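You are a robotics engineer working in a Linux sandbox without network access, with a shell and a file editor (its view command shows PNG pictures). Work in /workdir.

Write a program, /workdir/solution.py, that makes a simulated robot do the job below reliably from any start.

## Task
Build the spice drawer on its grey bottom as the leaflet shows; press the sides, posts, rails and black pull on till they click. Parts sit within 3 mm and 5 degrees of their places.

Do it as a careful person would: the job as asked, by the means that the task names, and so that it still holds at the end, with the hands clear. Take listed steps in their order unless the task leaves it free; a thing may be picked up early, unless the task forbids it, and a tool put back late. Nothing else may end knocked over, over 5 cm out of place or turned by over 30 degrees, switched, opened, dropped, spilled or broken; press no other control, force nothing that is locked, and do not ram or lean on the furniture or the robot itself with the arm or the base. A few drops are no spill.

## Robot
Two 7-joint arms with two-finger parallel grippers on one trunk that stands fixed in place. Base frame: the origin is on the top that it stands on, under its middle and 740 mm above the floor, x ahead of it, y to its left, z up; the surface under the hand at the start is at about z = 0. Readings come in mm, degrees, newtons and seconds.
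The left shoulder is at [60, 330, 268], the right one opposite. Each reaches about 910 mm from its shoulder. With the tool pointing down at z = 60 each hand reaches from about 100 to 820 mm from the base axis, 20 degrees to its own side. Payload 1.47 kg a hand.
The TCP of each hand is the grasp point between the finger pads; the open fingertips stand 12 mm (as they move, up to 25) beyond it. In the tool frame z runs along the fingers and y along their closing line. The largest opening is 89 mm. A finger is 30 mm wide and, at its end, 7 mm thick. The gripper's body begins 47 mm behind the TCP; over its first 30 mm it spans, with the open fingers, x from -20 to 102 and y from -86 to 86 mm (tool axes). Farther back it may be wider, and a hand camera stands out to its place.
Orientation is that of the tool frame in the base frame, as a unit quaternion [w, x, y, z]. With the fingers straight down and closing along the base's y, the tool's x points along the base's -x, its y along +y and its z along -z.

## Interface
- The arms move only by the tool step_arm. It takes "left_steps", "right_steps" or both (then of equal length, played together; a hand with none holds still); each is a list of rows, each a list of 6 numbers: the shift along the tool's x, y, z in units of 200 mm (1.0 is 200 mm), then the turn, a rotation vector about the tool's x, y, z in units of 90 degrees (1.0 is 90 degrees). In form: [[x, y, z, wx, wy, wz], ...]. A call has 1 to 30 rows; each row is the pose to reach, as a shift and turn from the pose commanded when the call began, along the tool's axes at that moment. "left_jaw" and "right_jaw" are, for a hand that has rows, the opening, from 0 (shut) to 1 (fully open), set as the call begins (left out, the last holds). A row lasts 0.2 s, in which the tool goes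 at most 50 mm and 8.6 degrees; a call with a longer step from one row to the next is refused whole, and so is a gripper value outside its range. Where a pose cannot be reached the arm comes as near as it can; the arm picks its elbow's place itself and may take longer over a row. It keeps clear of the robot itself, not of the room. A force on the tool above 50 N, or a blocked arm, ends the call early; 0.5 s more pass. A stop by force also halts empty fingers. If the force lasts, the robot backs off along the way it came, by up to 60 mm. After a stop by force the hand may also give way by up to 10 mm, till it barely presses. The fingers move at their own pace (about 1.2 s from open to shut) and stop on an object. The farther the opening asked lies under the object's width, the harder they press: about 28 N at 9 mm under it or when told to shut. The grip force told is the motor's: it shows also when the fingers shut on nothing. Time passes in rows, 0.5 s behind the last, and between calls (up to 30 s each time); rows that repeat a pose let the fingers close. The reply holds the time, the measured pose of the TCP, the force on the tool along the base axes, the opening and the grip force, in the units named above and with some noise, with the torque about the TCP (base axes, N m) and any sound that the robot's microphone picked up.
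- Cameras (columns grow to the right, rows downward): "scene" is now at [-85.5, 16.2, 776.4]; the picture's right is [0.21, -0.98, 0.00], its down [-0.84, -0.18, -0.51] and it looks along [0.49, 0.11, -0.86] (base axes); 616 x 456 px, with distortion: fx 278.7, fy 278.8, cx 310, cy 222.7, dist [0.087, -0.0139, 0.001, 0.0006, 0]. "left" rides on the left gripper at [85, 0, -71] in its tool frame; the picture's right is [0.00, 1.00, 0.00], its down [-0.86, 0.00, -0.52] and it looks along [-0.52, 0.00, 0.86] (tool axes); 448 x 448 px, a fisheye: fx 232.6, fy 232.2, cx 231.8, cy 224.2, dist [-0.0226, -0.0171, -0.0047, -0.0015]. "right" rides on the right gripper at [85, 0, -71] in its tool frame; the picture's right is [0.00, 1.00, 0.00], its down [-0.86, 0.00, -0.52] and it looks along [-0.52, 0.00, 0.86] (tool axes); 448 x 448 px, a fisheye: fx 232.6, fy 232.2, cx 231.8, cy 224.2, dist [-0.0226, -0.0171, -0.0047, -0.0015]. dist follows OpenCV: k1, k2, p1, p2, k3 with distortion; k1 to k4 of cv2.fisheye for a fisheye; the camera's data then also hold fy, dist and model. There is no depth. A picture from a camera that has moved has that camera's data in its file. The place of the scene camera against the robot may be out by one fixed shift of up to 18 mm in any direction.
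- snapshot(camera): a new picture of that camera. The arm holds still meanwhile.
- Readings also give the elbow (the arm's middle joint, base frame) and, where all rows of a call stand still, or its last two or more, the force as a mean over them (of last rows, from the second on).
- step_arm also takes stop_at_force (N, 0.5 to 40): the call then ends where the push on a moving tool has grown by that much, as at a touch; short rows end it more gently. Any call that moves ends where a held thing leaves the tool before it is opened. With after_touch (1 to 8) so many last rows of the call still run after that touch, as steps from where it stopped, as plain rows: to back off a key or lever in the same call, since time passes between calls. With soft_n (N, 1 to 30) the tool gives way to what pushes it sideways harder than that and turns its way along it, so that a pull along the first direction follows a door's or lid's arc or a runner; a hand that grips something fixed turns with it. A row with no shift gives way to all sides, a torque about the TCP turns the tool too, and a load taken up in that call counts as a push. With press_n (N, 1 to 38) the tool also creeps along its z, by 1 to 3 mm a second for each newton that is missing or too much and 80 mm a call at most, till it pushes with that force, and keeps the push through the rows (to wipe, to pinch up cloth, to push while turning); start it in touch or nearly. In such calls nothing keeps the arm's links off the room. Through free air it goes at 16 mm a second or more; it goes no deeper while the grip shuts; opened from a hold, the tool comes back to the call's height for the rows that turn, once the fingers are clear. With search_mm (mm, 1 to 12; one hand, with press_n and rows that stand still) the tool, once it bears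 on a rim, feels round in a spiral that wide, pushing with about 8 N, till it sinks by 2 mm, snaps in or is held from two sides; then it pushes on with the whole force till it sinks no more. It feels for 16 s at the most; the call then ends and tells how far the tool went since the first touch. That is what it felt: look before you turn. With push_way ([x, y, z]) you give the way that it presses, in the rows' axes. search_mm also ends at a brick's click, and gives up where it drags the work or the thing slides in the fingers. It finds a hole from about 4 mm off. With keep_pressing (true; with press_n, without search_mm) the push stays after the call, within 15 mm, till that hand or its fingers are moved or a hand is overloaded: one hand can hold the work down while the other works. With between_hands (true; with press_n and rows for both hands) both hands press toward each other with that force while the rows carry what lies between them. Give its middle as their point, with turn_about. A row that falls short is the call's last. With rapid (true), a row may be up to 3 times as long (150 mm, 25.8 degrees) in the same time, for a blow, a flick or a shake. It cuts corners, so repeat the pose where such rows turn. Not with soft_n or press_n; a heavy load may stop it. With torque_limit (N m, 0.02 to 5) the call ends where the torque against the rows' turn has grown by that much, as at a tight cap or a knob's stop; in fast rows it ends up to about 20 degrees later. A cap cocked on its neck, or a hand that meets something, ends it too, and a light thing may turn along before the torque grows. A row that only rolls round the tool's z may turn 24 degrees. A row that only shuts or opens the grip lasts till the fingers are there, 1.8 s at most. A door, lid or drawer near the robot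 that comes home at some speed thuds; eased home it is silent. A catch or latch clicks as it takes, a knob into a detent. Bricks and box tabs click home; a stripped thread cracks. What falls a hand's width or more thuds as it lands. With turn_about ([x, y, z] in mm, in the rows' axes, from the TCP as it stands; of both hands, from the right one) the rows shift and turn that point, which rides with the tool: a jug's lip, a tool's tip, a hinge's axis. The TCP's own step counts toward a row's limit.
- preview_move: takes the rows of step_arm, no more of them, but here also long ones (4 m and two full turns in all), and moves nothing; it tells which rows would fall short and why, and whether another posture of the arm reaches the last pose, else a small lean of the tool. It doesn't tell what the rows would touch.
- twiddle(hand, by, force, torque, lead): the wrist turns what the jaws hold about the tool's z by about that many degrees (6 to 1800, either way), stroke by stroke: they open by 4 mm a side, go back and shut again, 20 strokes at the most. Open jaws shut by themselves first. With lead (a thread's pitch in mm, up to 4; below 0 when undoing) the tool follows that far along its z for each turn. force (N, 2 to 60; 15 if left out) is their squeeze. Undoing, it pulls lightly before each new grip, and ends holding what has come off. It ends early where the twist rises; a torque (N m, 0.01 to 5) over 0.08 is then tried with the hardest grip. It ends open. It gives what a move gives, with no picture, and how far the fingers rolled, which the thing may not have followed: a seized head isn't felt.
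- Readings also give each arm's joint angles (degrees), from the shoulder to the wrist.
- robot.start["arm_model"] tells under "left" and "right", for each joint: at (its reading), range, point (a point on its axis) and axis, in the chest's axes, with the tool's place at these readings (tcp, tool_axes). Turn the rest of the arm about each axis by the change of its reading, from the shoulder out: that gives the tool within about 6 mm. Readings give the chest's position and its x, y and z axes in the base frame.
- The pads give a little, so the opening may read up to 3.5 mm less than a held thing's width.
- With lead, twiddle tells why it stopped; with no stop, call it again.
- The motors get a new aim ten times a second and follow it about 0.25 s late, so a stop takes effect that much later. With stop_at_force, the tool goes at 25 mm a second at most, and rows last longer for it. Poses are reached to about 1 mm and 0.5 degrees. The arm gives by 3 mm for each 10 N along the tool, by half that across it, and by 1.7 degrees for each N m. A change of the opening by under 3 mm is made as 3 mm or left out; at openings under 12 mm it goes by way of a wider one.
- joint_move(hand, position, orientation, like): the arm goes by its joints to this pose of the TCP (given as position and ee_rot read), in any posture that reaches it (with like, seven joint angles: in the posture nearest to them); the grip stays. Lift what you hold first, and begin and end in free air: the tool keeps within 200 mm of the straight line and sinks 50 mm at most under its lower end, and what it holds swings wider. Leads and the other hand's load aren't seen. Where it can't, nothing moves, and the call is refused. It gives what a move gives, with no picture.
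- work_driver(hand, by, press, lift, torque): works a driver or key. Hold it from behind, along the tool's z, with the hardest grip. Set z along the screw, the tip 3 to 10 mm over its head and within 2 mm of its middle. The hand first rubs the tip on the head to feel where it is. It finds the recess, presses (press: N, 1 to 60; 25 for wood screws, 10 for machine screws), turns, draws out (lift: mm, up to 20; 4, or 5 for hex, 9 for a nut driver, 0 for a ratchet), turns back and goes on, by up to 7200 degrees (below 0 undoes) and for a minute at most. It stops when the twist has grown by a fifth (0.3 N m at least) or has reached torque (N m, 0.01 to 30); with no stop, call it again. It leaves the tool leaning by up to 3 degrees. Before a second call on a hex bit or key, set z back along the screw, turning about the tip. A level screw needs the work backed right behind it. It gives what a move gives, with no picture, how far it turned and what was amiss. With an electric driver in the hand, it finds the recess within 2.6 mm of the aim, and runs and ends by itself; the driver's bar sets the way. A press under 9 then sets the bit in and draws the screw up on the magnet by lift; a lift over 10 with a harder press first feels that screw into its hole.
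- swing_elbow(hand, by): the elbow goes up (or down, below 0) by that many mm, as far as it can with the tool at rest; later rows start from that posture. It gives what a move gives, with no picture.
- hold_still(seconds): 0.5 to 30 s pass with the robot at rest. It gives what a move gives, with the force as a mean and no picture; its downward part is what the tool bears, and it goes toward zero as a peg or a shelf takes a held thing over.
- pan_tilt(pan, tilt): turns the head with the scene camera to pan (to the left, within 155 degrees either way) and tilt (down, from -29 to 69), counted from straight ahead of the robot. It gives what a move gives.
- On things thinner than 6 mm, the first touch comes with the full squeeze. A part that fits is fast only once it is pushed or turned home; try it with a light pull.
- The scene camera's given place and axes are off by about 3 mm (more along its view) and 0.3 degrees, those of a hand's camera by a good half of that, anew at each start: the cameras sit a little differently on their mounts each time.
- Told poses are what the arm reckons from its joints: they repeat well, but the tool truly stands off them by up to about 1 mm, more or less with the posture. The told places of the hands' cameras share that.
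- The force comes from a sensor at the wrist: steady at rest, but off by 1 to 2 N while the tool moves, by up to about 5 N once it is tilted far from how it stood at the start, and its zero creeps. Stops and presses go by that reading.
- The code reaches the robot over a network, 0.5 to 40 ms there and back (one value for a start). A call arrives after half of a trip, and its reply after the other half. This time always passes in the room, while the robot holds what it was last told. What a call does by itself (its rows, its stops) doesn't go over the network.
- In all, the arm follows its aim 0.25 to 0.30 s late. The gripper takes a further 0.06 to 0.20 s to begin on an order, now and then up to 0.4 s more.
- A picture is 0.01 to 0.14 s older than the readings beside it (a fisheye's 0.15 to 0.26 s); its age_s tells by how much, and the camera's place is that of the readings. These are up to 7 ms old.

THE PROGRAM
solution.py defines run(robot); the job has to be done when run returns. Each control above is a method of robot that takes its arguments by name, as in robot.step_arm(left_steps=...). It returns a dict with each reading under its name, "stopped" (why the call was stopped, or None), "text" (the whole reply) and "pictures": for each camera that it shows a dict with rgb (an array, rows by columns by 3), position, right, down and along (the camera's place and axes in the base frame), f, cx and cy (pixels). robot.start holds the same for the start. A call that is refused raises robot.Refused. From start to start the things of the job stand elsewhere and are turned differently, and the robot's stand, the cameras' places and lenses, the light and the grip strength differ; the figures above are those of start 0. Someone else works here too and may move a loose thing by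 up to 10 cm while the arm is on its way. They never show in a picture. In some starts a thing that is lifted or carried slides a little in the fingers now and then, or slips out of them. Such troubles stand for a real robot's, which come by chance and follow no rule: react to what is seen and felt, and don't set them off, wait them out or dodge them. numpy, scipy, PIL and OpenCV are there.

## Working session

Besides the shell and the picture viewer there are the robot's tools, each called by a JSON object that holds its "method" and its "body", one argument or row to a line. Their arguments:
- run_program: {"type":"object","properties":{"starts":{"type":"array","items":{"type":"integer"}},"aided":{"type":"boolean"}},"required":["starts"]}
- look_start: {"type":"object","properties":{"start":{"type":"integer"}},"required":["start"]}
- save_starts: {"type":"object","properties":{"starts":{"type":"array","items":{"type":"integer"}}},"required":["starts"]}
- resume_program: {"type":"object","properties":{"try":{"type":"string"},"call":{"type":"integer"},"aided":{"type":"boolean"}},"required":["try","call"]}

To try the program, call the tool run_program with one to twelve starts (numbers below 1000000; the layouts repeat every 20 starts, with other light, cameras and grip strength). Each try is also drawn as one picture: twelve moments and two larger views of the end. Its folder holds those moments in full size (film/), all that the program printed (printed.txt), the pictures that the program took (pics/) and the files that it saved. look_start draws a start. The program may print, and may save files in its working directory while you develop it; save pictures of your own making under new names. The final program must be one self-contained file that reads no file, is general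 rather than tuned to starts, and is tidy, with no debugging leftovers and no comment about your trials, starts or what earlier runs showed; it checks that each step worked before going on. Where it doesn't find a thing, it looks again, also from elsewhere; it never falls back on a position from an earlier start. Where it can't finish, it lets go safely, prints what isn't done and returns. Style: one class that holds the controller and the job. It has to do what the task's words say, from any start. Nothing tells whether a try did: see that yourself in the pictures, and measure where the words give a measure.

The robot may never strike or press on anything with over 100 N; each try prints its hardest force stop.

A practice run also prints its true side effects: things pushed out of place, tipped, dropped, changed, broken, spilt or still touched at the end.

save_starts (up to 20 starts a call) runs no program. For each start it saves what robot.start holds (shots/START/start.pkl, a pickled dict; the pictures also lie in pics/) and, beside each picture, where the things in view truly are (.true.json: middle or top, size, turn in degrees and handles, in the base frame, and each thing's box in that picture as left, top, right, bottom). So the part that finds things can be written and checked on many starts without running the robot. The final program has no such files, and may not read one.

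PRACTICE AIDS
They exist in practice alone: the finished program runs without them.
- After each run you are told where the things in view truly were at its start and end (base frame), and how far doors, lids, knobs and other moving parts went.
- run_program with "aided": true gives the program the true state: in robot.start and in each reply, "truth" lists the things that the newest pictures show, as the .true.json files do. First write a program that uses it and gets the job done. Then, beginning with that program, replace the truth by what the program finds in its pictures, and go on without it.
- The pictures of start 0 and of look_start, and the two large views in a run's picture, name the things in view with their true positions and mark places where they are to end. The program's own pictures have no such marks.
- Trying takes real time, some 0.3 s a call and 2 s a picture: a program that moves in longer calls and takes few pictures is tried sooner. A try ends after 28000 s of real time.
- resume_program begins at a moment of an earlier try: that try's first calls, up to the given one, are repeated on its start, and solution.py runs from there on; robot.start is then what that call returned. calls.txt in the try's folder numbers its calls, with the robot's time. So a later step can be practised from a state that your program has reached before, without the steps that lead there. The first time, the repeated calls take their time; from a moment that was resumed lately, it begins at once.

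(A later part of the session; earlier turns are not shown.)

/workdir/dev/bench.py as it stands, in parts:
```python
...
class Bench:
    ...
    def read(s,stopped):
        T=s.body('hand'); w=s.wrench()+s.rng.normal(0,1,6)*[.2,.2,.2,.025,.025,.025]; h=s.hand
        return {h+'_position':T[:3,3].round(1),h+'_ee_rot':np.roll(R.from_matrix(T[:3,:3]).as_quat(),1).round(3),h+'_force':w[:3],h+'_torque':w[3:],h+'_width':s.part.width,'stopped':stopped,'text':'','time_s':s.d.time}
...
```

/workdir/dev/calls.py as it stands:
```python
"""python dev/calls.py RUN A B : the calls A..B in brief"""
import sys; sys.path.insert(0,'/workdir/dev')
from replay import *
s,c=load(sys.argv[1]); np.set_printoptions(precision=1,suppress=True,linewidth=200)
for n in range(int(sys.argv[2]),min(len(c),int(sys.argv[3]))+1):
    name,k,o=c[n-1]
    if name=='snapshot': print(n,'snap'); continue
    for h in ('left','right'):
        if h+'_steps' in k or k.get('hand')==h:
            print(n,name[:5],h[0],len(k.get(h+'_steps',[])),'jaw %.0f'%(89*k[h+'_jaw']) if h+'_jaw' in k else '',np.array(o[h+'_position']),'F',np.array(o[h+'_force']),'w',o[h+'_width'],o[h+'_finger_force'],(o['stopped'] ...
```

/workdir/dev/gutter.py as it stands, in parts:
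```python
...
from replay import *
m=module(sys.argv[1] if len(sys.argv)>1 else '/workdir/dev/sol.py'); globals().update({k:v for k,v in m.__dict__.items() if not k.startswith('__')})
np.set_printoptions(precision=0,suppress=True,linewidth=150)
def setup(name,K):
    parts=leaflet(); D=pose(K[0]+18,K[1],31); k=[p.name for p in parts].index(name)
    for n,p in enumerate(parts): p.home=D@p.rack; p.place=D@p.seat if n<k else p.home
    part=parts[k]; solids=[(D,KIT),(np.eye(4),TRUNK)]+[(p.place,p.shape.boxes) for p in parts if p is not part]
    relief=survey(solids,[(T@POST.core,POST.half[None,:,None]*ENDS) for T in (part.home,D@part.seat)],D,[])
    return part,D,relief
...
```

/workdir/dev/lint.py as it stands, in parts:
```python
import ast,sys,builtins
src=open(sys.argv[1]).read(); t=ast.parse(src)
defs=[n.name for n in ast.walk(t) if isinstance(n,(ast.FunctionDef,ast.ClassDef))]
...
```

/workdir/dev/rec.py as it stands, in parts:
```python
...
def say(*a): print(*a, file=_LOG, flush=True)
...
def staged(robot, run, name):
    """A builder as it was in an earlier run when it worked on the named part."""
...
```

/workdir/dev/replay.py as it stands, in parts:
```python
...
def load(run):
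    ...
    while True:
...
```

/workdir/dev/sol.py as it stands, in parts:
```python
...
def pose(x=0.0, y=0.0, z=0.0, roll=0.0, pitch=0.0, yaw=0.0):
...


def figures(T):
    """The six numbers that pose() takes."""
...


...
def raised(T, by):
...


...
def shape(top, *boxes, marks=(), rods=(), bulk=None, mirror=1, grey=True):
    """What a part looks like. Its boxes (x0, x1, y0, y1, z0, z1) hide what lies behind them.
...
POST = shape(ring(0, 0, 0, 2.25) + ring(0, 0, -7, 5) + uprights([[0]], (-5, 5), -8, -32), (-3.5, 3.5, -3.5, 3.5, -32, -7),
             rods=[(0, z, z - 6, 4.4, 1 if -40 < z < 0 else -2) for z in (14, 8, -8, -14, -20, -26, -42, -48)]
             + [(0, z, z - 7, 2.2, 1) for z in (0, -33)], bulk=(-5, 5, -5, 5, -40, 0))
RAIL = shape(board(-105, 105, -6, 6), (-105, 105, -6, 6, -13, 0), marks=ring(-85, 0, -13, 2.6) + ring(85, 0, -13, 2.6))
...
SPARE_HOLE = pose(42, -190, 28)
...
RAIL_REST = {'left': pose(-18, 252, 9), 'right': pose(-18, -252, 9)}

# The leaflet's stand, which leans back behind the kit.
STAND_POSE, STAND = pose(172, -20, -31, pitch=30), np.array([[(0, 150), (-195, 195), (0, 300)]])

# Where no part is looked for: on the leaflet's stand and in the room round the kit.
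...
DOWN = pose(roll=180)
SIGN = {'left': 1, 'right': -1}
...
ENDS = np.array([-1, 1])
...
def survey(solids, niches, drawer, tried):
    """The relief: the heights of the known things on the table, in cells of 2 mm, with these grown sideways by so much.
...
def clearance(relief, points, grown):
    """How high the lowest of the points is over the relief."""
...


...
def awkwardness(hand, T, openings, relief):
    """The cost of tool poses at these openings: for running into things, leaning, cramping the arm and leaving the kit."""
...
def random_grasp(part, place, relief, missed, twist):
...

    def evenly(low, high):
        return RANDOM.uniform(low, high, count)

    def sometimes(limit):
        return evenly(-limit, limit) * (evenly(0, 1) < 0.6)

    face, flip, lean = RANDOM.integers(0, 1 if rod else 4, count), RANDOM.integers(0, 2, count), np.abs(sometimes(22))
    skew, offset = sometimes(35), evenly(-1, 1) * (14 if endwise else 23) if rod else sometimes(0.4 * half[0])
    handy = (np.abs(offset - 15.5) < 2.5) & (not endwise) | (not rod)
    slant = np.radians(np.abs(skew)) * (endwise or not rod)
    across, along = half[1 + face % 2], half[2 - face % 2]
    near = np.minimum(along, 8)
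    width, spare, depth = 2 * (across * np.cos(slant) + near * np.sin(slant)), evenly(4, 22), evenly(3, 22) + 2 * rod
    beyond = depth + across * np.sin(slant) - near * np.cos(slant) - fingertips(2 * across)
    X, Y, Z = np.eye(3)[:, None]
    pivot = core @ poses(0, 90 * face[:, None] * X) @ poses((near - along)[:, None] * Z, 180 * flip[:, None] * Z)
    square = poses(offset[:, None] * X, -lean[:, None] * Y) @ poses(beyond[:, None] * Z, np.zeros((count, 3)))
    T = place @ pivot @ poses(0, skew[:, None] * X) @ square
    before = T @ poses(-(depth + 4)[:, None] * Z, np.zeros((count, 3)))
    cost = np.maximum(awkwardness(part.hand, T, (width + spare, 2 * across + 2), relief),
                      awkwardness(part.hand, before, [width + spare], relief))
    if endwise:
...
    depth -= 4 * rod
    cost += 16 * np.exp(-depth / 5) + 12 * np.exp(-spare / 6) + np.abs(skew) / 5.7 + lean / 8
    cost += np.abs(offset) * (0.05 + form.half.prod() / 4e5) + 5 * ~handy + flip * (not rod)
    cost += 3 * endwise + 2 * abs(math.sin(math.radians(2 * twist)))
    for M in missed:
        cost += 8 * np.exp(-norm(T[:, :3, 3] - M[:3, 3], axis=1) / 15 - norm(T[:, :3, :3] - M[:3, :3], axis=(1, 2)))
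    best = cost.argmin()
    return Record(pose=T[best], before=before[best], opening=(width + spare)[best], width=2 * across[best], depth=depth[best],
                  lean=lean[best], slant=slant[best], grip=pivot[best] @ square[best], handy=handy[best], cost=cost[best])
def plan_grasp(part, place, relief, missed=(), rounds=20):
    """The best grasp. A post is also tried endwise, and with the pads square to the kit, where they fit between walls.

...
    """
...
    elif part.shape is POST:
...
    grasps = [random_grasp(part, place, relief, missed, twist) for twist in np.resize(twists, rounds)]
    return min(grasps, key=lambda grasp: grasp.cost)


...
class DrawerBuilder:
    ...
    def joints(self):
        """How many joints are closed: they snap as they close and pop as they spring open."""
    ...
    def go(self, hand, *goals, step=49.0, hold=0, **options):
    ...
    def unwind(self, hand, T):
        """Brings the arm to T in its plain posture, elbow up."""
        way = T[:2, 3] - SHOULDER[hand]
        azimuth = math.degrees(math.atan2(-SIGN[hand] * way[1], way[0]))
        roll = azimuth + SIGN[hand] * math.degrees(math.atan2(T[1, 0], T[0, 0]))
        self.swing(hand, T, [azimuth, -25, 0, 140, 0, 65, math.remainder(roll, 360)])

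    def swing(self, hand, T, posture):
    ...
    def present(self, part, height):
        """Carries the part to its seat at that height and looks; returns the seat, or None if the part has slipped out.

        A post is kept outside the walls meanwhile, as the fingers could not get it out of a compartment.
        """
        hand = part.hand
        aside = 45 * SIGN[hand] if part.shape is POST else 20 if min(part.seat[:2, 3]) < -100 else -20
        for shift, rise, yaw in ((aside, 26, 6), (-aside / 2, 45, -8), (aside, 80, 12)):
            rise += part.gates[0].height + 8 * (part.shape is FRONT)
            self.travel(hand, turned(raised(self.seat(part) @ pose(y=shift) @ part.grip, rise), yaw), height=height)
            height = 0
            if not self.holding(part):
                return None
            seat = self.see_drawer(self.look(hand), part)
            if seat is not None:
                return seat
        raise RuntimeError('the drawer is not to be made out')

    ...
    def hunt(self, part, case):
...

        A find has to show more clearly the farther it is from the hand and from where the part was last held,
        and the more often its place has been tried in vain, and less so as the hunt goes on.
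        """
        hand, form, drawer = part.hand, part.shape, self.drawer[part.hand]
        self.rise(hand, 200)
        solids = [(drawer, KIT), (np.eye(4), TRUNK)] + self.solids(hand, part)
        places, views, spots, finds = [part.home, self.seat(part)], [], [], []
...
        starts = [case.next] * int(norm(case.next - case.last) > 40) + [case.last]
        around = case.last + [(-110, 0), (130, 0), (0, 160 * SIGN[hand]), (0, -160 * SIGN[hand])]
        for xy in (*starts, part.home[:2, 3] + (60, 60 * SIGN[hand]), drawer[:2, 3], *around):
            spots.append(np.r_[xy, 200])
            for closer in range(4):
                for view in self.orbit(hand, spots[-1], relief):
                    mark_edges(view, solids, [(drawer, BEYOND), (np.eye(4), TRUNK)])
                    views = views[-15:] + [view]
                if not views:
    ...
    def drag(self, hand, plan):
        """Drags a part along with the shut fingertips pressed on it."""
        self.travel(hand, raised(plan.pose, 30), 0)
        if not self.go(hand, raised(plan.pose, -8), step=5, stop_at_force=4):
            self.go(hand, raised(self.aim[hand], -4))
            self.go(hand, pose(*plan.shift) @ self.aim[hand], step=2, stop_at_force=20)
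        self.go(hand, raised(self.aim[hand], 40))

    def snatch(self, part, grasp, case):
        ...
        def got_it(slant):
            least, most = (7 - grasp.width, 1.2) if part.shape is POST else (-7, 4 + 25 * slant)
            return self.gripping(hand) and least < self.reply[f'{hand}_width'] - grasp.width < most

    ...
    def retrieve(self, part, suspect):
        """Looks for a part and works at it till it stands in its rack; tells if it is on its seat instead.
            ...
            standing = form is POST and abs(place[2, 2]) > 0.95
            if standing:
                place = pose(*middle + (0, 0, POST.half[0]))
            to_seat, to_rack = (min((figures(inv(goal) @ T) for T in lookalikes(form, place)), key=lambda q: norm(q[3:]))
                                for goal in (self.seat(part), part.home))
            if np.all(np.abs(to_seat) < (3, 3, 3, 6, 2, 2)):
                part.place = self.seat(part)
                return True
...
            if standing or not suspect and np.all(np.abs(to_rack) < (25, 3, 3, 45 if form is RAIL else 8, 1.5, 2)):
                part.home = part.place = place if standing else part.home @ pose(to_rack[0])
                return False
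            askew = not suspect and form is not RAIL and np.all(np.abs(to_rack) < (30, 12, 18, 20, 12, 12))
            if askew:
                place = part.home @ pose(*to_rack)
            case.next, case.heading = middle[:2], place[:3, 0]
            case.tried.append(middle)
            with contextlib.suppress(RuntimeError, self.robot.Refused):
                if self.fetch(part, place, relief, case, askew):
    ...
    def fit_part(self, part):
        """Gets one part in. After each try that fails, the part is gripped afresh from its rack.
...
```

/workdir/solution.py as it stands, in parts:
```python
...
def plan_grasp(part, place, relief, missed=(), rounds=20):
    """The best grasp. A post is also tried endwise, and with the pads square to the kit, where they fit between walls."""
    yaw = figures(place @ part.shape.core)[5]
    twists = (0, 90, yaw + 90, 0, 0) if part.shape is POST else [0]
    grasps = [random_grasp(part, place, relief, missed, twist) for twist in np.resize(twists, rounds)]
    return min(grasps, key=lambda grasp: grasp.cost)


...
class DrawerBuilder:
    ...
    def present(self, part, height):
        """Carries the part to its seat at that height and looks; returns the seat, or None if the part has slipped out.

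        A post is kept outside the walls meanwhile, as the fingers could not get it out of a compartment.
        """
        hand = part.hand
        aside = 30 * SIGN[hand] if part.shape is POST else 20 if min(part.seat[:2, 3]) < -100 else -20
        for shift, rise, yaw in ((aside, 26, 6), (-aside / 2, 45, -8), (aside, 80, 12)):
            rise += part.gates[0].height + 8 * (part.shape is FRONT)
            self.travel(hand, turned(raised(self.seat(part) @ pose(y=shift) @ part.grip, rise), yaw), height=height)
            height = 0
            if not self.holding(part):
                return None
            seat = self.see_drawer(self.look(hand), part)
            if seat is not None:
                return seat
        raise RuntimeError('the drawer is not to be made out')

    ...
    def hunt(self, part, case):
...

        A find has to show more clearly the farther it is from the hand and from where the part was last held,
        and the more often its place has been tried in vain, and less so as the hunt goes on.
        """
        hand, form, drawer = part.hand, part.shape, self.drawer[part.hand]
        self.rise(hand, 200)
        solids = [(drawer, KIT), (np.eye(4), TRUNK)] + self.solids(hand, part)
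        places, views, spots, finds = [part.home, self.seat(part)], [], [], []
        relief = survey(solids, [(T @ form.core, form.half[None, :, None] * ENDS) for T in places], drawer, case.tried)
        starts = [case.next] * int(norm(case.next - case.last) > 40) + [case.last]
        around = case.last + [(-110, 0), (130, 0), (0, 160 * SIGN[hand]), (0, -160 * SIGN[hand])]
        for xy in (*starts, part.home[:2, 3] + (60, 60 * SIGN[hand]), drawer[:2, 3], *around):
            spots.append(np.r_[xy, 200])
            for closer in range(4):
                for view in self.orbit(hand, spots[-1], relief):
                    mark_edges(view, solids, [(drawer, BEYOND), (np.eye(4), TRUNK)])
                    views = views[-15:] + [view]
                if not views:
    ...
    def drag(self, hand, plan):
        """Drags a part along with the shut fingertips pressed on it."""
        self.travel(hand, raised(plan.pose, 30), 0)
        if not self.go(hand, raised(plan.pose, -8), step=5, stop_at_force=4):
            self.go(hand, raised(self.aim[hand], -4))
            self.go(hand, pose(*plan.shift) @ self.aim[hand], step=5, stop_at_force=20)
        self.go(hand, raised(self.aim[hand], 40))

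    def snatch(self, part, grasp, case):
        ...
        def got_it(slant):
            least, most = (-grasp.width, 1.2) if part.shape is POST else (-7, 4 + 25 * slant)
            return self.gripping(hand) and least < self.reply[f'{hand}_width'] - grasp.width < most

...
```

```bash
cd /workdir; python - <<'E'
import re
p='dev/sol.py'; s=open(p).read()
def rep(a,b):
    global s
    assert s.count(a)==1,(a,s.count(a))
    s=s.replace(a,b)
rep("aside = 30 * SIGN[hand] if","aside = 45 * SIGN[hand] if")
rep("""RAIL_REST = {""","""COMPARTMENTS = np.array([[(-121, 121), (-117, 117), (0, 45)]])
RAIL_REST = {""")
rep("""        relief = survey(solids, [(T @ form.core, form.half[None, :, None] * ENDS) for T in places], drawer, case.tried)
""","""        niches = [(T @ form.core, form.half[None, :, None] * ENDS) for T in places]
        relief = survey(solids + [(drawer, COMPARTMENTS)] * (form is POST), niches, drawer, case.tried)
""")
rep("""                      awkwardness(part.hand, before, [width + spare], relief))
""","""                      awkwardness(part.hand, before, [width + spare], relief))
    if endwise:
        cost = np.maximum(cost, awkwardness(part.hand, raised(T, 3), [np.zeros(count)], relief))
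""")
rep('''    """The best grasp. A post is also tried endwise, and with the pads square to the kit, where they fit between walls."""
    yaw = figures(place @ part.shape.core)[5]
    twists = (0, 90, yaw + 90, 0, 0) if part.shape is POST else [0]
''','''    """The best grasp. A post is also tried endwise, and with the pads square to the kit, where they fit between walls.

    One that leans steeply is taken as if it lay across the kit, and is then never handy.
    """
    core, twists = place @ part.shape.core, [0]
    if part.shape is POST and abs(core[2, 0]) > 0.7:
        place, twists = pose(*core[:3, 3], yaw=90) @ inv(POST.core), (180, 90)
    elif part.shape is POST:
        twists = 0, 90, figures(core)[5] + 90, 0, 0
''')
rep("least, most = (-grasp.width, 1.2) if","least, most = (7 - grasp.width, 1.2) if")
rep("""            if standing or not suspect and np.all(np.abs(to_rack) < (25, 3, 3, 45 if form is RAIL else 8, 1.5, 2)):
""","""            standing = standing and clearance(relief, place[None, :3, 3], 40) > -10
            if standing or not suspect and np.all(np.abs(to_rack) < (25, 3, 3, 45 if form is RAIL else 8, 1.5, 2)):
""")
rep("pose(*plan.shift) @ self.aim[hand], step=5, stop_at_force=20)","pose(*plan.shift) @ self.aim[hand], step=2, stop_at_force=20)")
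open(p,'w').write(s)
E
python dev/lint.py dev/sol.py; cat dev/gutter.py; for r in 222 231 233; do echo == $r; grep -n -i "drop\|hunt\|found\|snatch" runs/050_start$r/printed.txt | head -12; done
```

```text
unused ['_', '__init__']
undefined set()
lines 1524 longest 130 over 130: 0
import sys, time; sys.path.insert(0,'/workdir/dev')
from replay import *
m=module(sys.argv[1] if len(sys.argv)>1 else '/workdir/dev/sol.py'); globals().update({k:v for k,v in m.__dict__.items() if not k.startswith('__')})
np.set_printoptions(precision=0,suppress=True,linewidth=150)
def setup(name,K):
    parts=leaflet(); D=pose(K[0]+18,K[1],31); k=[p.name for p in parts].index(name)
    for n,p in enumerate(parts): p.home=D@p.rack; p.place=D@p.seat if n<k else p.home
    part=parts[k]; solids=[(D,KIT),(np.eye(4),TRUNK)]+[(p.place,p.shape.boxes) for p in parts if p is not part]
    relief=survey(solids,[(T@POST.core,POST.half[None,:,None]*ENDS) for T in (part.home,D@part.seat)],D,[])
    return part,D,relief
if __name__=='__main__':
  for name,x,s in (('post 1',-85,-1),('post 4',85,1)):
    part,D,relief=setup(name,(355,120))
    for y,yaw in ((137,0),(146,0),(155,0),(165,0),(174,0),(150,30),(160,-30),(155,60),(155,90)):
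        place=D@pose(x,s*y,-11,yaw=yaw)@inv(POST.core)
        g=plan_grasp(part,place,relief); G=inv(D)@g.pose
        print(name,y,yaw,'cost %.0f w %.0f open %.0f depth %.1f lean %.0f tilt %.0f'%(g.cost,g.width,g.opening,g.depth,g.lean,np.degrees(np.arccos(-g.pose[2,2]))),'handy'*int(g.handy),figures(G@DOWN))
== 222
== 231
== 233
```

```bash
cd /workdir; for r in 222 231 233; do echo == $r; grep -n "  R \|STOP\|^post" runs/050_start$r/dev.txt | head -30; done; cat > dev/steep.py <<'E'
import sys; sys.argv=sys.argv[:1]
exec(open('/workdir/dev/gutter.py').read().split("if __name__")[0])
for name,x,s in (('post 1',-85,-1),('post 3',-85,1),('post 4',85,1)):
    part,D,relief=setup(name,(355,120))
    for y,lean in ((138,0),(141,21),(147,0),(146,40)):
        place=D@pose(x,s*y,3,roll=s*lean)@pose(z=20)
        g=plan_grasp(part,place,relief); G=inv(D)@g.pose
        print(name,y,lean,'cost %.0f w %.0f open %.0f depth %.1f lean %.0f tilt %.0f'%(g.cost,g.width,g.opening,g.depth,g.lean,np.degrees(np.arccos(-g.pose[2,2]))),'handy'*int(g.handy),figures(G@DOWN))
E
python dev/steep.py
```

```text
== 222
283:post 1 454.4 #445
288:  R DROPPED post 1 #457 [ -84. -159.  128.]
290:  R retrieve post 1 #457
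291:  R orbit #468 [ -84. -158.  169.]
292:  R   found [ -90. -153.  -11.   60.    3.  112.] share 0.58 err [-0.9  0.5  0.2] tilt 90
293:  R orbit #478 [ -90. -153.  116.]
294:  R   found [ -90. -153.  -11.  -79.   -4.  -68.] share 0.61 err [-0.9  0.6  0.3] tilt 90
295:  R   found [ -90. -154.  -11.  -73.   -3.  -68.] share 0.60 err [-0.7 -0.2  0.5] tilt 90
296:  R grasp #478 cost 22.6 w 24 open 45 depth 4 lean 15 tilt 12 mid
297:      STOP stopped in row 12 (right hand): the force on the tool changed by as much as was asked; the commanded pose now lies on the row's line, as far along as the tool got
298:  R snatch True 9.6 short 0.9
299:  R lay_down #482
300:      STOP stopped in row 28 (right hand): the force on the tool changed by as much as was asked; the commanded pose now lies on the row's line, as far along as the tool got
301:  R orbit #500 [  -0. -259.  169.]
302:  R   found [  -5. -259.  -10.   46.    5.  177.] share 0.64 err [-1.6 -0.1  1.2] tilt 90
303:  R orbit #510 [  -5. -259.   69.]
304:  R   found [  -5. -259.  -10. -130.   -2.   -3.] share 0.67 err [-1.5 -0.1  0.9] tilt 90
305:  R   found [  -5. -259.  -10. -153.    1.  177.] share 0.67 err [-1.4 -0.1  1.3] tilt 90
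306:  R grasp #510 cost 5.2 w 10 open 27 depth 7 lean 0 tilt 1 
307:      STOP stopped in row 13 (right hand): the force on the tool changed by as much as was asked; the commanded pose now lies on the row's line, as far along as the tool got
308:  R snatch True 9.6 short 0.7
309:  R hang True #522 9.6
315:      STOP stopped in row 2 (left hand): the force on the tool changed by as much as was asked; the commanded pose now lies on the row's line, as far along as the tool got
316:  R retrieved False 159 s
346:post 2 682.1 #587
362:post 3 714.6 #618
365:  R DROPPED post 3 #626 [-78. 148. 163.]
367:  R retrieve post 3 #626
368:  R orbit #637 [-79. 147. 169.]
369:  R   found [-81. 140.   2. 116.  77. 104.] share 0.44 err [ 0.   0.4 -1.3] tilt 21
== 231
225:post 1 391.7 #376
240:post 2 424.6 #406
243:  R DROPPED post 2 #414 [  80. -152.  136.]
245:  R retrieve post 2 #414
246:  R orbit #425 [  78. -151.  169.]
247:  R   found [  96. -174.  -10. -100.    6.  -18.] share 0.61 err [-0.3  0.6  0.9] tilt 90
248:  R orbit #435 [  96. -174.   69.]
249:  R   found [  96. -174.  -10.  128.    0.  -18.] share 0.63 err [-0.7  0.9  1.4] tilt 90
250:  R   found [  96. -174.  -10.   52.   -0.  162.] share 0.59 err [-0.7  0.9  1.4] tilt 90
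251:  R grasp #435 cost 14.1 w 41 open 61 depth 8 lean 0 tilt 0 mid
252:  R snatch True 10.1 short -0.1
253:  R lay_down #439
254:      STOP stopped in row 29 (right hand): the force on the tool changed by as much as was asked; the commanded pose now lies on the row's line, as far along as the tool got
255:  R orbit #457 [  -1. -261.  169.]
256:  R   found [  23. -258.  -10.   49.    5. -173.] share 0.59 err [-0.4  0.6  0.9] tilt 90
257:  R orbit #467 [  23. -258.   69.]
258:  R   found [  23. -259.  -10.   56.   -1. -176.] share 0.63 err [-0.6  0.   1.2] tilt 90
259:  R   found [  23. -259.  -10.   56.   -1. -176.] share 0.65 err [-0.5  0.   1.2] tilt 90
260:  R grasp #467 cost 5.7 w 10 open 29 depth 6 lean 0 tilt 1 
261:  R snatch True 9.4 short 0.9
262:  R hang True #479 9.4
269:      STOP stopped in row 2 (left hand): the force on the tool changed by as much as was asked; the commanded pose now lies on the row's line, as far along as the tool got
270:  R retrieved False 158 s
346:post 3 712.8 #622
349:  R DROPPED post 3 #630 [-82. 145. 137.]
351:  R retrieve post 3 #630
352:  R orbit #641 [-82. 145. 169.]
353:  R   found [ -82.  -87.   53.  -83.   -8. -175.] share 0.47 err [  2.2  38.3 -15.5] tilt 0
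354:  R orbit #651 [-82. -87. 141.]
355:  R   found [ 93. 100.  51. 131.  32.  22.] share 0.40 err [177.8 -39.4  48.2] tilt 20
== 233
28:      STOP stopped in row 4 (right hand): the held thing left the tool; the commanded pose is now the measured one
31:  R retrieve right side #60
32:  R orbit #71 [  -9. -148.  169.]
33:  R   found [ -17. -191.   24.    0.    0.  180.] share 0.59 err [1.3 0.1 5. ] tilt 0
34:  R orbit #81 [ -17. -191.  135.]
35:  R   found [ -18. -190.   24.   -0.   -0.   -0.] share 0.61 err [1.1 0.3 5.1] tilt 0
36:  R   found [ -18. -190.   24.   -0.   -0.   -0.] share 0.61 err [1.  0.3 5.1] tilt 0
37:  R retrieved False 33 s
253:post 1 475.0 #419
257:  R DROPPED post 1 #429 [ -91. -147.  153.]
259:  R retrieve post 1 #429
260:  R orbit #440 [ -91. -147.  169.]
261:  R   found [  85.  -95.   53.  -86.  -17. -109.] share 0.41 err [176.6  52.4  49.3] tilt 0
262:  R orbit #450 [ 85. -95. 116.]
263:  R   found [108. -30.  29. -98.  -0.  88.] share 0.36 err [200.5 117.   24.9] tilt 0
264:  R orbit #460 [108. -30. 116.]
265:  R   found [  86.    0.   29.  -80.  -32. -174.] share 0.44 err [178.7 147.4  25.4] tilt 0
266:  R orbit #470 [ 86.   0. 116.]
267:  R   found [-109.   92.   41. -101.   25.  -88.] share 0.39 err [-16.8 240.4  36.6] tilt 0
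268:  R orbit #480 [  93. -467.  169.]
269:  R   found [-110.   93.   40.   90.  -25.   91.] share 0.41 err [-17.7 240.8  36.2] tilt 0
270:  R orbit #490 [-110.   93.  155.]
271:  R   found [-110.   92.   39.   84.   25.  -91.] share 0.36 err [-17.6 240.   35.4] tilt 0
272:  R   found [-116.   93.   40.   87.   25.  -91.] share 0.43 err [-22.9 240.5  35.5] tilt 0
273:  R orbit #500 [  0.   0. 169.]
274:  R   found [ 108.   32.   32. -179.   -5.   89.] share 0.41 err [200.5 179.7  28.4] tilt 0
275:  R orbit #510 [108.  32. 116.]
276:  R   found [108.  34.  32. -39. -10.  91.] share 0.41 err [200.2 181.2  27.7] tilt 0
277:  R   found [108.  36.  30. -82.   2. -93.] share 0.38 err [200.6 183.   25.6] tilt 0
278:  R orbit #520 [-201. -148.  169.]
post 1 138 0 cost 15 w 10 open 28 depth 13.2 lean 15 tilt 15  [ -85. -154.   15.    0.   15.  -90.]
post 1 141 21 cost 13 w 10 open 31 depth 15.3 lean 18 tilt 18  [ -85. -157.   13.    0.   18.  -90.]
post 1 147 0 cost 12 w 10 open 32 depth 18.2 lean 3 tilt 3  [ -85. -161.   10.    0.    3.  -90.]
post 1 146 40 cost 12 w 10 open 30 depth 17.6 lean 5 tilt 5  [ -85. -160.   11.    0.    5.  -90.]
post 3 138 0 cost 16 w 10 open 25 depth 12.6 lean 18 tilt 18  [-85. 155.  15.  -0.  18.  90.]
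post 3 141 21 cost 14 w 10 open 30 depth 15.8 lean 20 tilt 20  [-85. 158.  12.  -0.  20.  90.]
post 3 147 0 cost 12 w 10 open 32 depth 13.6 lean 10 tilt 10  [-85. 160.  14.   1.  10.  90.]
post 3 146 40 cost 12 w 10 open 27 depth 16.8 lean 12 tilt 12  [-85. 159.  11.   2.  12.  90.]
post 4 138 0 cost 10 w 10 open 32 depth 13.6 lean 0 tilt 0  [ 85. 151.  15.  -0.   0.  90.]
post 4 141 21 cost 10 w 10 open 30 depth 15.1 lean 0 tilt 0  [ 85. 152.  13.  -0.   0. -90.]
post 4 147 0 cost 10 w 10 open 31 depth 14.3 lean 0 tilt 0  [ 85. 152.  14.   0.   0. -90.]
post 4 146 40 cost 10 w 10 open 32 depth 13.4 lean 0 tilt 0  [ 85. 150.  15.   0.   0. -90.]
```

```bash
cd /workdir; sed -i 's/evenly(-1, 1) \* (14 if endwise else 23)/evenly(-1, 1) * (12 if endwise else 23)/' dev/sol.py; grep -n "12 if endwise" dev/sol.py; for a in "222 626" "231 630" "233 429"; do set -- $a; grep -n "^ *$2[ :]" runs/050_start$1/calls.txt | cut -c1-160; done
cat > dev/x16.py <<'E'

CASES = {'050_start222': ('post 3', 626), '050_start231': ('post 3', 630), '050_start233': ('post 1', 429)}
def run(robot):
    here = np.array(robot.start['left_position'] + robot.start['right_position']) if isinstance(robot.start['left_position'], list) else np.r_[robot.start['left_position'], robot.start['right_position']]
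    def gap(run):
        t = [l for l in open(f'/workdir/runs/{run}/dev.txt') if l.startswith(CASES[run][0])][0].split()[2]
        return abs(float(t) + 12 - robot.start['time_s']) + 0 * here[0]
    K = {'050_start222': 170, '050_start231': 70, '050_start233': 20}
    RUN = '050_start233' if robot.start['time_s'] < 600 else min(('050_start222', '050_start231'), key=lambda r: abs(here[1] - K[r] - 147))
    say(RUN); b, p = staged(robot, RUN, CASES[RUN][0])
    try:
        if not b.retrieve(p): b.fit_part(p)
        print('OK')
    except RuntimeError as e: say('FAILED', e); print('FAILED', e)
E
cat dev/sol.py dev/rec.py dev/x16.py > solution.py
```

```text
588:    skew, offset = sometimes(35), evenly(-1, 1) * (12 if endwise else 23) if rod else sometimes(0.4 * half[0])
626:626 728.2 s step_arm
630:630 725.7 s step_arm
429:429 491.1 s step_arm
```

{"method": "resume_program", "body": {
  "try": "050_start222",
  "call": 626,
  "aided": true
}}

```text
start 222: the program ran to its end; ended at 973 s after 140 calls; force stops 0; side effects: none; picture: runs/051_start222/film.png
truly, at the start (base frame, mm): drawer back middle [305.0, -182.0, 43.0], turned 0.0 degrees; oak drawer front middle [305.0, 599.0, 71.0], turned 180.0 degrees; oak divider middle [305.0, 402.0, 38.0], turned 0.0 degrees; oak divider middle [305.0, 442.0, 38.0], turned 0.0 degrees; oak divider middle [305.0, 482.0, 38.0], turned 0.0 degrees; walnut divider middle [305.0, -62.0, 38.0], turned 0.0 degrees; walnut divider middle [305.0, -102.0, 38.0], turned 0.0 degrees; walnut divider middle [305.0, -142.0, 38.0], turned 0.0 degrees; left drawer side middle [305.0, 360.0, 50.0], turned -90.0 degrees; right drawer side middle [305.0, -20.0, 50.0], turned -90.0 degrees; rail post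 middle [395.0, 535.0, 39.0], turned -90.0 degrees; rail post middle [440.0, 535.0, 39.0], turned -90.0 degrees; rail post middle [355.0, -235.0, 39.0], turned -90.0 degrees; rail post middle [410.0, -235.0, 39.0], turned -90.0 degrees; gallery rail middle [255.0, 533.0, 34.0], turned -90.0 degrees; gallery rail middle [255.0, -282.0, 34.0], turned -90.0 degrees
truly, at the end (base frame, mm): drawer back middle [441.0, 170.0, 59.0], turned -90.0 degrees; oak drawer front middle [192.0, 171.0, 74.0], turned -90.0 degrees; oak divider middle [322.0, 112.0, 54.0], turned 0.0 degrees; oak divider middle [322.0, 170.0, 54.0], turned 0.0 degrees; oak divider middle [323.0, 229.0, 54.0], turned 0.0 degrees; walnut divider middle [379.0, 170.0, 54.0], turned -90.0 degrees; walnut divider middle [322.0, 170.0, 54.0], turned -90.0 degrees; walnut divider middle [266.0, 170.0, 54.0], turned -90.0 degrees; left drawer side middle [323.0, 294.0, 54.0], turned -90.0 degrees; right drawer side middle [323.0, 46.0, 54.0], turned -90.0 degrees; rail post middle [238.0, 294.0, 99.0], turned -75.0 degrees; rail post middle [238.0, 46.0, 99.0], turned -105.0 degrees; rail post middle [408.0, 46.0, 99.0], turned -90.0 degrees; gallery rail middle [255.0, 533.0, 34.0], turned -90.0 degrees; gallery rail middle [255.0, -282.0, 34.0], turned -90.0 degrees; edge pull middle [235.0, -233.0, 32.0], turned 0.0 degrees
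OK
```

{"method": "resume_program", "body": {
  "try": "050_start231",
  "call": 630,
  "aided": true
}}

```text
start 231: the program crashed; ended at 1244 s after 238 calls; force stops 0; side effects: spice post1 is still touched; picture: runs/052_start231/film.png
truly, at the start (base frame, mm): drawer back middle [355.0, -282.0, 43.0], turned 0.0 degrees; oak drawer front middle [355.0, 499.0, 71.0], turned 180.0 degrees; oak divider middle [355.0, 302.0, 38.0], turned 0.0 degrees; oak divider middle [355.0, 342.0, 38.0], turned 0.0 degrees; oak divider middle [355.0, 382.0, 38.0], turned 0.0 degrees; walnut divider middle [355.0, -162.0, 38.0], turned 0.0 degrees; walnut divider middle [355.0, -202.0, 38.0], turned 0.0 degrees; walnut divider middle [355.0, -242.0, 38.0], turned 0.0 degrees; left drawer side middle [355.0, 260.0, 50.0], turned -90.0 degrees; right drawer side middle [355.0, -120.0, 50.0], turned -90.0 degrees; rail post middle [445.0, 435.0, 39.0], turned -90.0 degrees; rail post middle [490.0, 435.0, 39.0], turned -90.0 degrees; rail post middle [405.0, -335.0, 39.0], turned -90.0 degrees; rail post middle [460.0, -335.0, 39.0], turned -90.0 degrees; gallery rail middle [305.0, 433.0, 34.0], turned -90.0 degrees; gallery rail middle [305.0, -382.0, 34.0], turned -90.0 degrees
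truly, at the end (base frame, mm): drawer back middle [491.0, 70.0, 59.0], turned -90.0 degrees; oak drawer front middle [242.0, 70.0, 74.0], turned -90.0 degrees; oak divider middle [373.0, 11.0, 54.0], turned 0.0 degrees; oak divider middle [373.0, 70.0, 54.0], turned 0.0 degrees; oak divider middle [373.0, 128.0, 54.0], turned 0.0 degrees; walnut divider middle [429.0, 70.0, 54.0], turned -90.0 degrees; walnut divider middle [372.0, 70.0, 54.0], turned -90.0 degrees; walnut divider middle [316.0, 70.0, 54.0], turned -90.0 degrees; left drawer side middle [373.0, 194.0, 54.0], turned -90.0 degrees; right drawer side middle [373.0, -54.0, 54.0], turned -90.0 degrees; rail post middle [415.0, -146.0, 269.0], turned 166.0 degrees; rail post middle [490.0, 435.0, 39.0], turned -90.0 degrees; rail post middle [288.0, -54.0, 99.0], turned -90.0 degrees; rail post middle [458.0, -54.0, 99.0], turned -166.0 degrees; gallery rail middle [305.0, -382.0, 34.0], turned -90.0 degrees; edge pull middle [285.0, -333.0, 32.0], turned 0.0 degrees
nt call last):
  File "<frozen runpy>", line 203, in _run_module_as_main
  File "<frozen runpy>", line 88, in _run_code
  File "solution.py", line 1681, in run
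    if not b.retrieve(p): b.fit_part(p)
                          ~~~~~~~~~~^^^
  File "solution.py", line 1573, in fit_part
    super().fit_part(part)
    ~~~~~~~~~~~~~~~~^^^^^^
  File "solution.py", line 1480, in fit_part
    seated = not (racked and part.shape is POST) and self.retrieve(part, suspect=racked and returns % 3 == 2)
                                                     ~~~~~~~~~~~~~^^^^^^^^^^^^^^^^^^^^^^^^^^^^^^^^^^^^^^^^^^^
  File "solution.py", line 1612, in retrieve
    t = s.reply['time_s']; say('  R retrieve', part.name, '#%d' % s.robot.n); r = super().retrieve(part, suspect); say('  R retrieved', r, '%.0f s' % (s.reply['time_s'] - t)); return r
                                                                                  ~~~~~~~~~~~~~~~~^^^^^^^^^^^^^^^
  File "solution.py", line 1430, in retrieve
    self.lay_down(holder, own_side=form is POST and holder == hand)
    ~~~~~~~~~~~~~^^^^^^^^^^^^^^^^^^^^^^^^^^^^^^^^^^^^^^^^^^^^^^^^^^
  File "solution.py", line 1608, in lay_down
    say('  R lay_down', '#%d' % s.robot.n); super().lay_down(hand, **k)
                                            ~~~~~~~~~~~~~~~~^^^^^^^^^^^
  File "solution.py", line 1388, in lay_down
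    self.unwind(hand, T)
    ~~~~~~~~~~~^^^^^^^^^
  File "solution.py", line 724, in unwind
    self.swing(hand, T, [azimuth, -25, 0, 140, 0, 65, math.remainder(roll, 360)])
    ~~~~~~~~~~^^^^^^^^^^^^^^^^^^^^^^^^^^^^^^^^^^^^^^^^^^^^^^^^^^^^^^^^^^^^^^^^^^^
  File "solution.py", line 727, in swing
    self.take(self.robot.joint_move(hand=hand, position=T[:3, 3].tolist(), like=posture,
              ~~~~~~~~~~~~~~~~~~~~~^^^^^^^^^^^^^^^^^^^^^^^^^^^^^^^^^^^^^^^^^^^^^^^^^^^^^
                                    orientation=np.roll(Rotation.from_matrix(T[:3, :3]).as_quat(), 1).tolist()))
                                    ^^^^^^^^^^^^^^^^^^^^^^^^^^^^^^^^^^^^^^^^^^^^^^^^^^^^^^^^^^^^^^^^^^^^^^^^^^^
  File "solution.py", line 1537, in call
    out = getattr(s.r, name)(**kw); s.n += 1
           ~~~~~~~~~~~~^^
Refused: it found no way there; nothing moved
```

```bash
cd /workdir; for r in 051_start222 052_start231; do echo == $r; grep -n "  R \|STOP\|^post\|SHORT\|SET\|NOT\|heard\|fit " runs/$r/dev.txt | cut -c1-170; done; tail -5 runs/052_start231/calls.txt; python dev/calls.py 052_start231 228 240 2>&1 | tail -30
```

```text
== 051_start222
2:  R retrieve post 3 #0
3:  R orbit #11 [-79. 148. 169.]
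4:  R   found [ -80.  141.    5. -174.   77.  101.] share 0.49 err [0.9 1.1 1.7] tilt 21
5:  R orbit #21 [-80. 141. 116.]
6:  R   found [-80. 141.   4. -71. -77. -80.] share 0.45 err [0.9 1.1 1. ] tilt 21
7:  R   found [-81. 141.   7. 161.  83.  88.] share 0.43 err [0.5 1.3 3.7] tilt 21
8:  R orbit #31 [132. 425. 169.]
9:  R   found [-79. 142.   6. 139.  77.  99.] share 0.43 err [1.7 1.9 3.2] tilt 21
10:  R orbit #41 [-79. 142. 116.]
11:  R   found [-80. 142.   5. 141.  77.  99.] share 0.44 err [1.3 1.5 2.3] tilt 21
12:  R   found [-80. 142.   5. 145.  76.  97.] share 0.44 err [1.1 1.7 2.1] tilt 21
13:  R grasp #41 cost 15.2 w 10 open 31 depth 13 lean 15 tilt 18 mid
14:  R snatch True 10.0 short -0.1
15:  R lay_down #45
16:      STOP stopped in row 27 (left hand): the force on the tool changed by as much as was asked; the commanded pose now lies on the row's line, as far along as the too
17:  R orbit #63 [  0. 261. 169.]
18:  R   found [-24. 262. -10.  81. -10.  -2.] share 0.62 err [-1.2  1.5  0.8] tilt 90
19:  R orbit #73 [-24. 262.  69.]
20:  R   found [-24. 261. -10.  68.  -2.  -1.] share 0.61 err [-0.9  1.   0.6] tilt 90
21:  R   found [ -23.  260.  -10.   62.    1. -180.] share 0.66 err [-0.3  0.4  0.6] tilt 90
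22:  R grasp #73 cost 5.7 w 10 open 31 depth 6 lean 2 tilt 1 
23:  R snatch True 9.6 short 0.5
24:  R hang True #85 9.6
25:   SET DOWN #87
31:      STOP stopped in row 2 (right hand): the force on the tool changed by as much as was asked; the commanded pose now lies on the row's line, as far along as the too
32:  R retrieved False 206 s
33:post 3 934.6 #107
34:   fit locate [-0.05  0.24  0.01 -0.    0.    0.  ] 0.74 22
36:   fit see_drawer [-1.29  0.19 -0.59  0.06 -0.03 -0.02] 0.87 274
37:   fit see_drawer [-0.07 -0.13  0.02 -0.    0.   -0.02] 0.94 44
46:      heard snap 968.5
== 052_start231
2:  R retrieve post 3 #0
3:  R orbit #11 [-83. 146. 169.]
4:  R   found [ -85.  139.    3.    0.  -77. -114.] share 0.39 err [ 0.2 -0.5  0.3] tilt 20
5:  R orbit #21 [-85. 139. 116.]
6:  R   found [-105.  135.   16.  -90.  -27.    4.] share 0.43 err [-19.7  -5.1  13.2] tilt 20
7:  R   found [-106.  136.   17.  -94.  -26.    6.] share 0.47 err [-21.1  -4.4  13.9] tilt 20
8:  R drag #21 [ 5. 21. -0.] cost 15.3 tilt 27
9:      heard pop 775.5
10:  R orbit #35 [-83. 146. 169.]
11:  R   found [  97.   41.   50. -177.  -11.  100.] share 0.40 err [ 12.4 165.3 -17.7] tilt 180
12:  R orbit #45 [ 97.  41. 116.]
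13:  R   found [  87. -105.   50.   85.   11. -172.] share 0.45 err [  2.2  18.9 -17.5] tilt 180
14:  R orbit #55 [  87. -105.  141.]
15:  R   found [  89. -111.   45.  179.    2.  -12.] share 0.37 err [  4.   13.1 -22.9] tilt 180
16:  R   found [  88. -112.   45. -173.   -0.  -12.] share 0.33 err [  2.6  12.5 -22.8] tilt 180
17:  R orbit #65 [132. 425. 169.]
18:  R   found [  89. -110.   46.  -87.   -1.  169.] share 0.36 err [  4.3  13.6 -22.2] tilt 180
19:  R orbit #75 [  89. -110.  141.]
20:  R   found [  85. -109.   46.   89.   -1.   -4.] share 0.32 err [ -0.5  14.6 -21.9] tilt 180
21:  R   found [  84. -111.   47.   86.    1.    1.] share 0.36 err [ -0.7  13.1 -21.1] tilt 180
22:  R orbit #85 [  0.   0. 169.]
23:  R   found [  83. -112.   46.  -90.   -1.    1.] share 0.34 err [ -1.6  12.4 -22.1] tilt 180
24:  R orbit #95 [  83. -112.  141.]
25:  R   found [  85. -109.   47.  178.   -0.   -6.] share 0.33 err [  0.1  14.6 -21.3] tilt 180
26:  R   found [  85. -109.   46. -180.    8.   -6.] share 0.33 err [ -0.4  15.4 -21.6] tilt 180
27:  R orbit #105 [-193.  146.  169.]
28:  R   found [  85. -109.   47.   91.   -1.   -6.] share 0.33 err [  0.1  14.6 -21.4] tilt 180
29:  R orbit #115 [  85. -109.  141.]
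30:  R   found [  86. -111.   46. -179.    0.  173.] share 0.33 err [  0.5  13.2 -22. ] tilt 180
31:  R   found [  86. -111.   46.  180.    0.   -6.] share 0.35 err [  0.8  12.9 -21.6] tilt 180
32:  R orbit #125 [ 47. 146. 169.]
33:  R   found [ -86.  140.    4.  -36.  -75. -104.] share 0.43 err [-0.9  0.1  1.2] tilt 21
34:  R orbit #135 [-86. 140. 116.]
35:  R   found [ -85.  140.    3.  128.  -75. -110.] share 0.42 err [ 0.2 -0.2  0. ] tilt 21
36:  R   found [-85. 139.   3.  75.  79.  65.] share 0.41 err [ 0.3 -0.9 -0.2] tilt 21
37:  R grasp #135 cost 17.3 w 10 open 27 depth 10 lean 18 tilt 18 mid
38:  R snatch True 10.1 short -0.2
39:  R lay_down #139
40:      STOP stopped in row 27 (left hand): the force on the tool changed by as much as was asked; the commanded pose now lies on the row's line, as far along as the too
41:  R orbit #157 [ -1. 260. 169.]
42:  R   found [ -20.  258.   -8. -161.    2. -179.] share 0.58 err [-0.3  1.7  3.4] tilt 90
43:  R orbit #167 [-20. 258.  69.]
44:  R   found [ -21.  257.  -10. -111.    1.    1.] share 0.57 err [-0.7  0.9  1.5] tilt 90
45:  R   found [ -21.  257.  -10. -106.    1.    1.] share 0.56 err [-0.7  0.8  1.4] tilt 90
46:  R grasp #167 cost 5.2 w 10 open 28 depth 7 lean 0 tilt 1 
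47:      STOP stopped in row 13 (left hand): the force on the tool changed by as much as was asked; the commanded pose now lies on the row's line, as far along as the too
48:  R snatch True 9.4 short 0.9
49:  R hang True #179 9.4
50:   SET DOWN #181
51:      STOP stopped in row 1 (right hand): the held thing left the tool; the commanded pose is now the measured one
53:   NOT HOLDING in peck 0.0
54:  R retrieved False 448 s
55:post 3 1173.2 #197
56:   fit locate [ 1.21 -1.49  0.02 -0.    0.    0.  ] 0.52 22
57:   fit locate [ 0.38  2.06  0.01 -0.    0.   -0.  ] 0.37 22
58:  R retrieve post 3 #207
59:  R orbit #218 [  43. -191.  169.]
60:  R   found [  43. -217.   -5.   92.  -30.   92.] share 0.49 err [-1.3 -0.3  1.7] tilt 110
61:  R orbit #228 [  43. -217.   69.]
62:  R   found [  43. -217.   -8.  -90.   24.  -88.] share 0.48 err [-1.1  0.1 -0.9] tilt 110
63:  R   found [  43. -217.   -8.  -90.   22.  -86.] share 0.47 err [-1. -0. -1.] tilt 110
64:  R grasp #228 cost 12.8 w 10 open 22 depth 4 lean 3 tilt 19 
65:  R snatch True 9.4 short 1.4
66:      SHORT ['left hand out of reach, approached as far as the arm can: row 5 (row 5: the arm is stretched; short by 34.0 mm and 0.0 degrees)']
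67:  R EXC Refused('it found no way there; nothing moved')
68:  R lay_down #234
862 1240.0 s step_arm
863 1241.9 s step_arm
864 1242.8 s step_arm
865 1243.8 s step_arm
866 1244.5 s step_arm
228 step_ l 5  [ 416.1 -146.6   99.4] F [-0.1 -0.3 -0.6] w 0.0 22.6  
229 step_ l 18 jaw 22 [ 415.6 -141.   100.5] F [ 0.1 -1.1 -0.2] w 22.0 0.1  
230 step_ l 11  [ 415.5 -138.6   51.1] F [ 0.  -1.9  1.7] w 22.0 0.0  
231 step_ l 1 jaw 0 [ 416.1 -137.6   51.2] F [ 1.5 -2.   1.9] w 9.4 27.9  
232 step_ l 12  [ 414.6 -138.   110.4] F [ 0.  -1.1 -0.7] w 9.4 27.8  
233 step_ l 20  [ 414.1 -136.7  296.8] F [ 0.1 -1.1 -0.6] w 9.4 28.0  
234 step_ r 2  [ 340.1 -420.1  279.8] F [-0.6 -0.6  0. ] w 24.1 0.0  
235 step_ r 2  [ 340.1 -420.1  279.8] F [-0.6 -0.5  0.1] w 24.1 0.0  
236 step_ l 1  [ 414.1 -136.8  296.4] F [ 0.  -1.1 -0.5] w 9.4 28.5  
```

```bash
cd /workdir; python - <<'E'
p='dev/sol.py'; s=open(p).read()
def rep(a,b):
    global s
    assert s.count(a)==1,(a,s.count(a))
    s=s.replace(a,b)
rep('''        """Brings the arm to T in its plain posture, elbow up."""
''','''        """Brings the arm to T in its plain posture, elbow up, or along a line if there is no way by its joints."""
''')
rep('''        self.swing(hand, T, [azimuth, -25, 0, 140, 0, 65, math.remainder(roll, 360)])
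''','''        posture = [azimuth, -25, 0, 140, 0, 65, math.remainder(roll, 360)]
        try:
            self.swing(hand, T, posture)
        except self.robot.Refused:
            if not self.go(hand, T, hold=2, stop_at_force=10):
                self.swing(hand, T, posture)
''')
rep('''COMPARTMENTS = np.array([[(-121, 121), (-117, 117), (0, 45)]])
RAIL_REST = {'left': pose(-18, 252, 9), 'right': pose(-18, -252, 9)}
''','''RAIL_REST = {'left': pose(-18, 252, 9), 'right': pose(-18, -252, 9)}

# The room between the dividers, which is too narrow for the fingers to take a post from.
COMPARTMENTS = np.array([[(-121, 121), (-117, 117), (0, 45)]])
''')
open(p,'w').write(s)
E
python dev/lint.py dev/sol.py; cp dev/sol.py dev/sol_v14.py; cp dev/sol.py solution.py; (cd dev; timeout 250 python mock.py 2>&1 | tail -8); grep -n "open(\|truth\|pickle\|print(" solution.py
```

```text
unused ['_', '__init__']
undefined set()
lines 1531 longest 130 over 130: 0
    jm hang rerack right [380.   0. 300.   0.  70.  90.] [ 14.   5.   0. 149. 112. 102.  25.] 
    jm unwind hang left [380.  21. 404. 180.   0. -90.] [ 44.  -5.  -0.  93.   0.  92. -46.] 
    jm unwind take_over left [340. 450. 280. 180.   0.   0.] [-23. -34.   0. 139.  -0.  75. -23.] 
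    jm unwind rerack right [380. -60. 330. 180.   0.   0.] [ 40. -12.  -0. 113.   0.  79.  40.] 
    jm unwind rerack right [ 245. -333.  300.  180.   15.    0.] [ -1. -46.   0. 141.  -0. 100.  -1.] 
    jm unwind rerack right [ 235. -333.  250.  180.    0.    0.] [ -1. -66.  -0. 159.   0.  87.  -1.] 
False 76
    jm unwind lay_down left [ 323. -190.  321.  180.    0.    0.] [63. 22.  0. 73.  0. 85. 63.] 
1513:        print(f'The drawer is not finished: {trouble}. Parts that are not in: {missing or "none"}.')
1524:            print('The drawer is built.')
```

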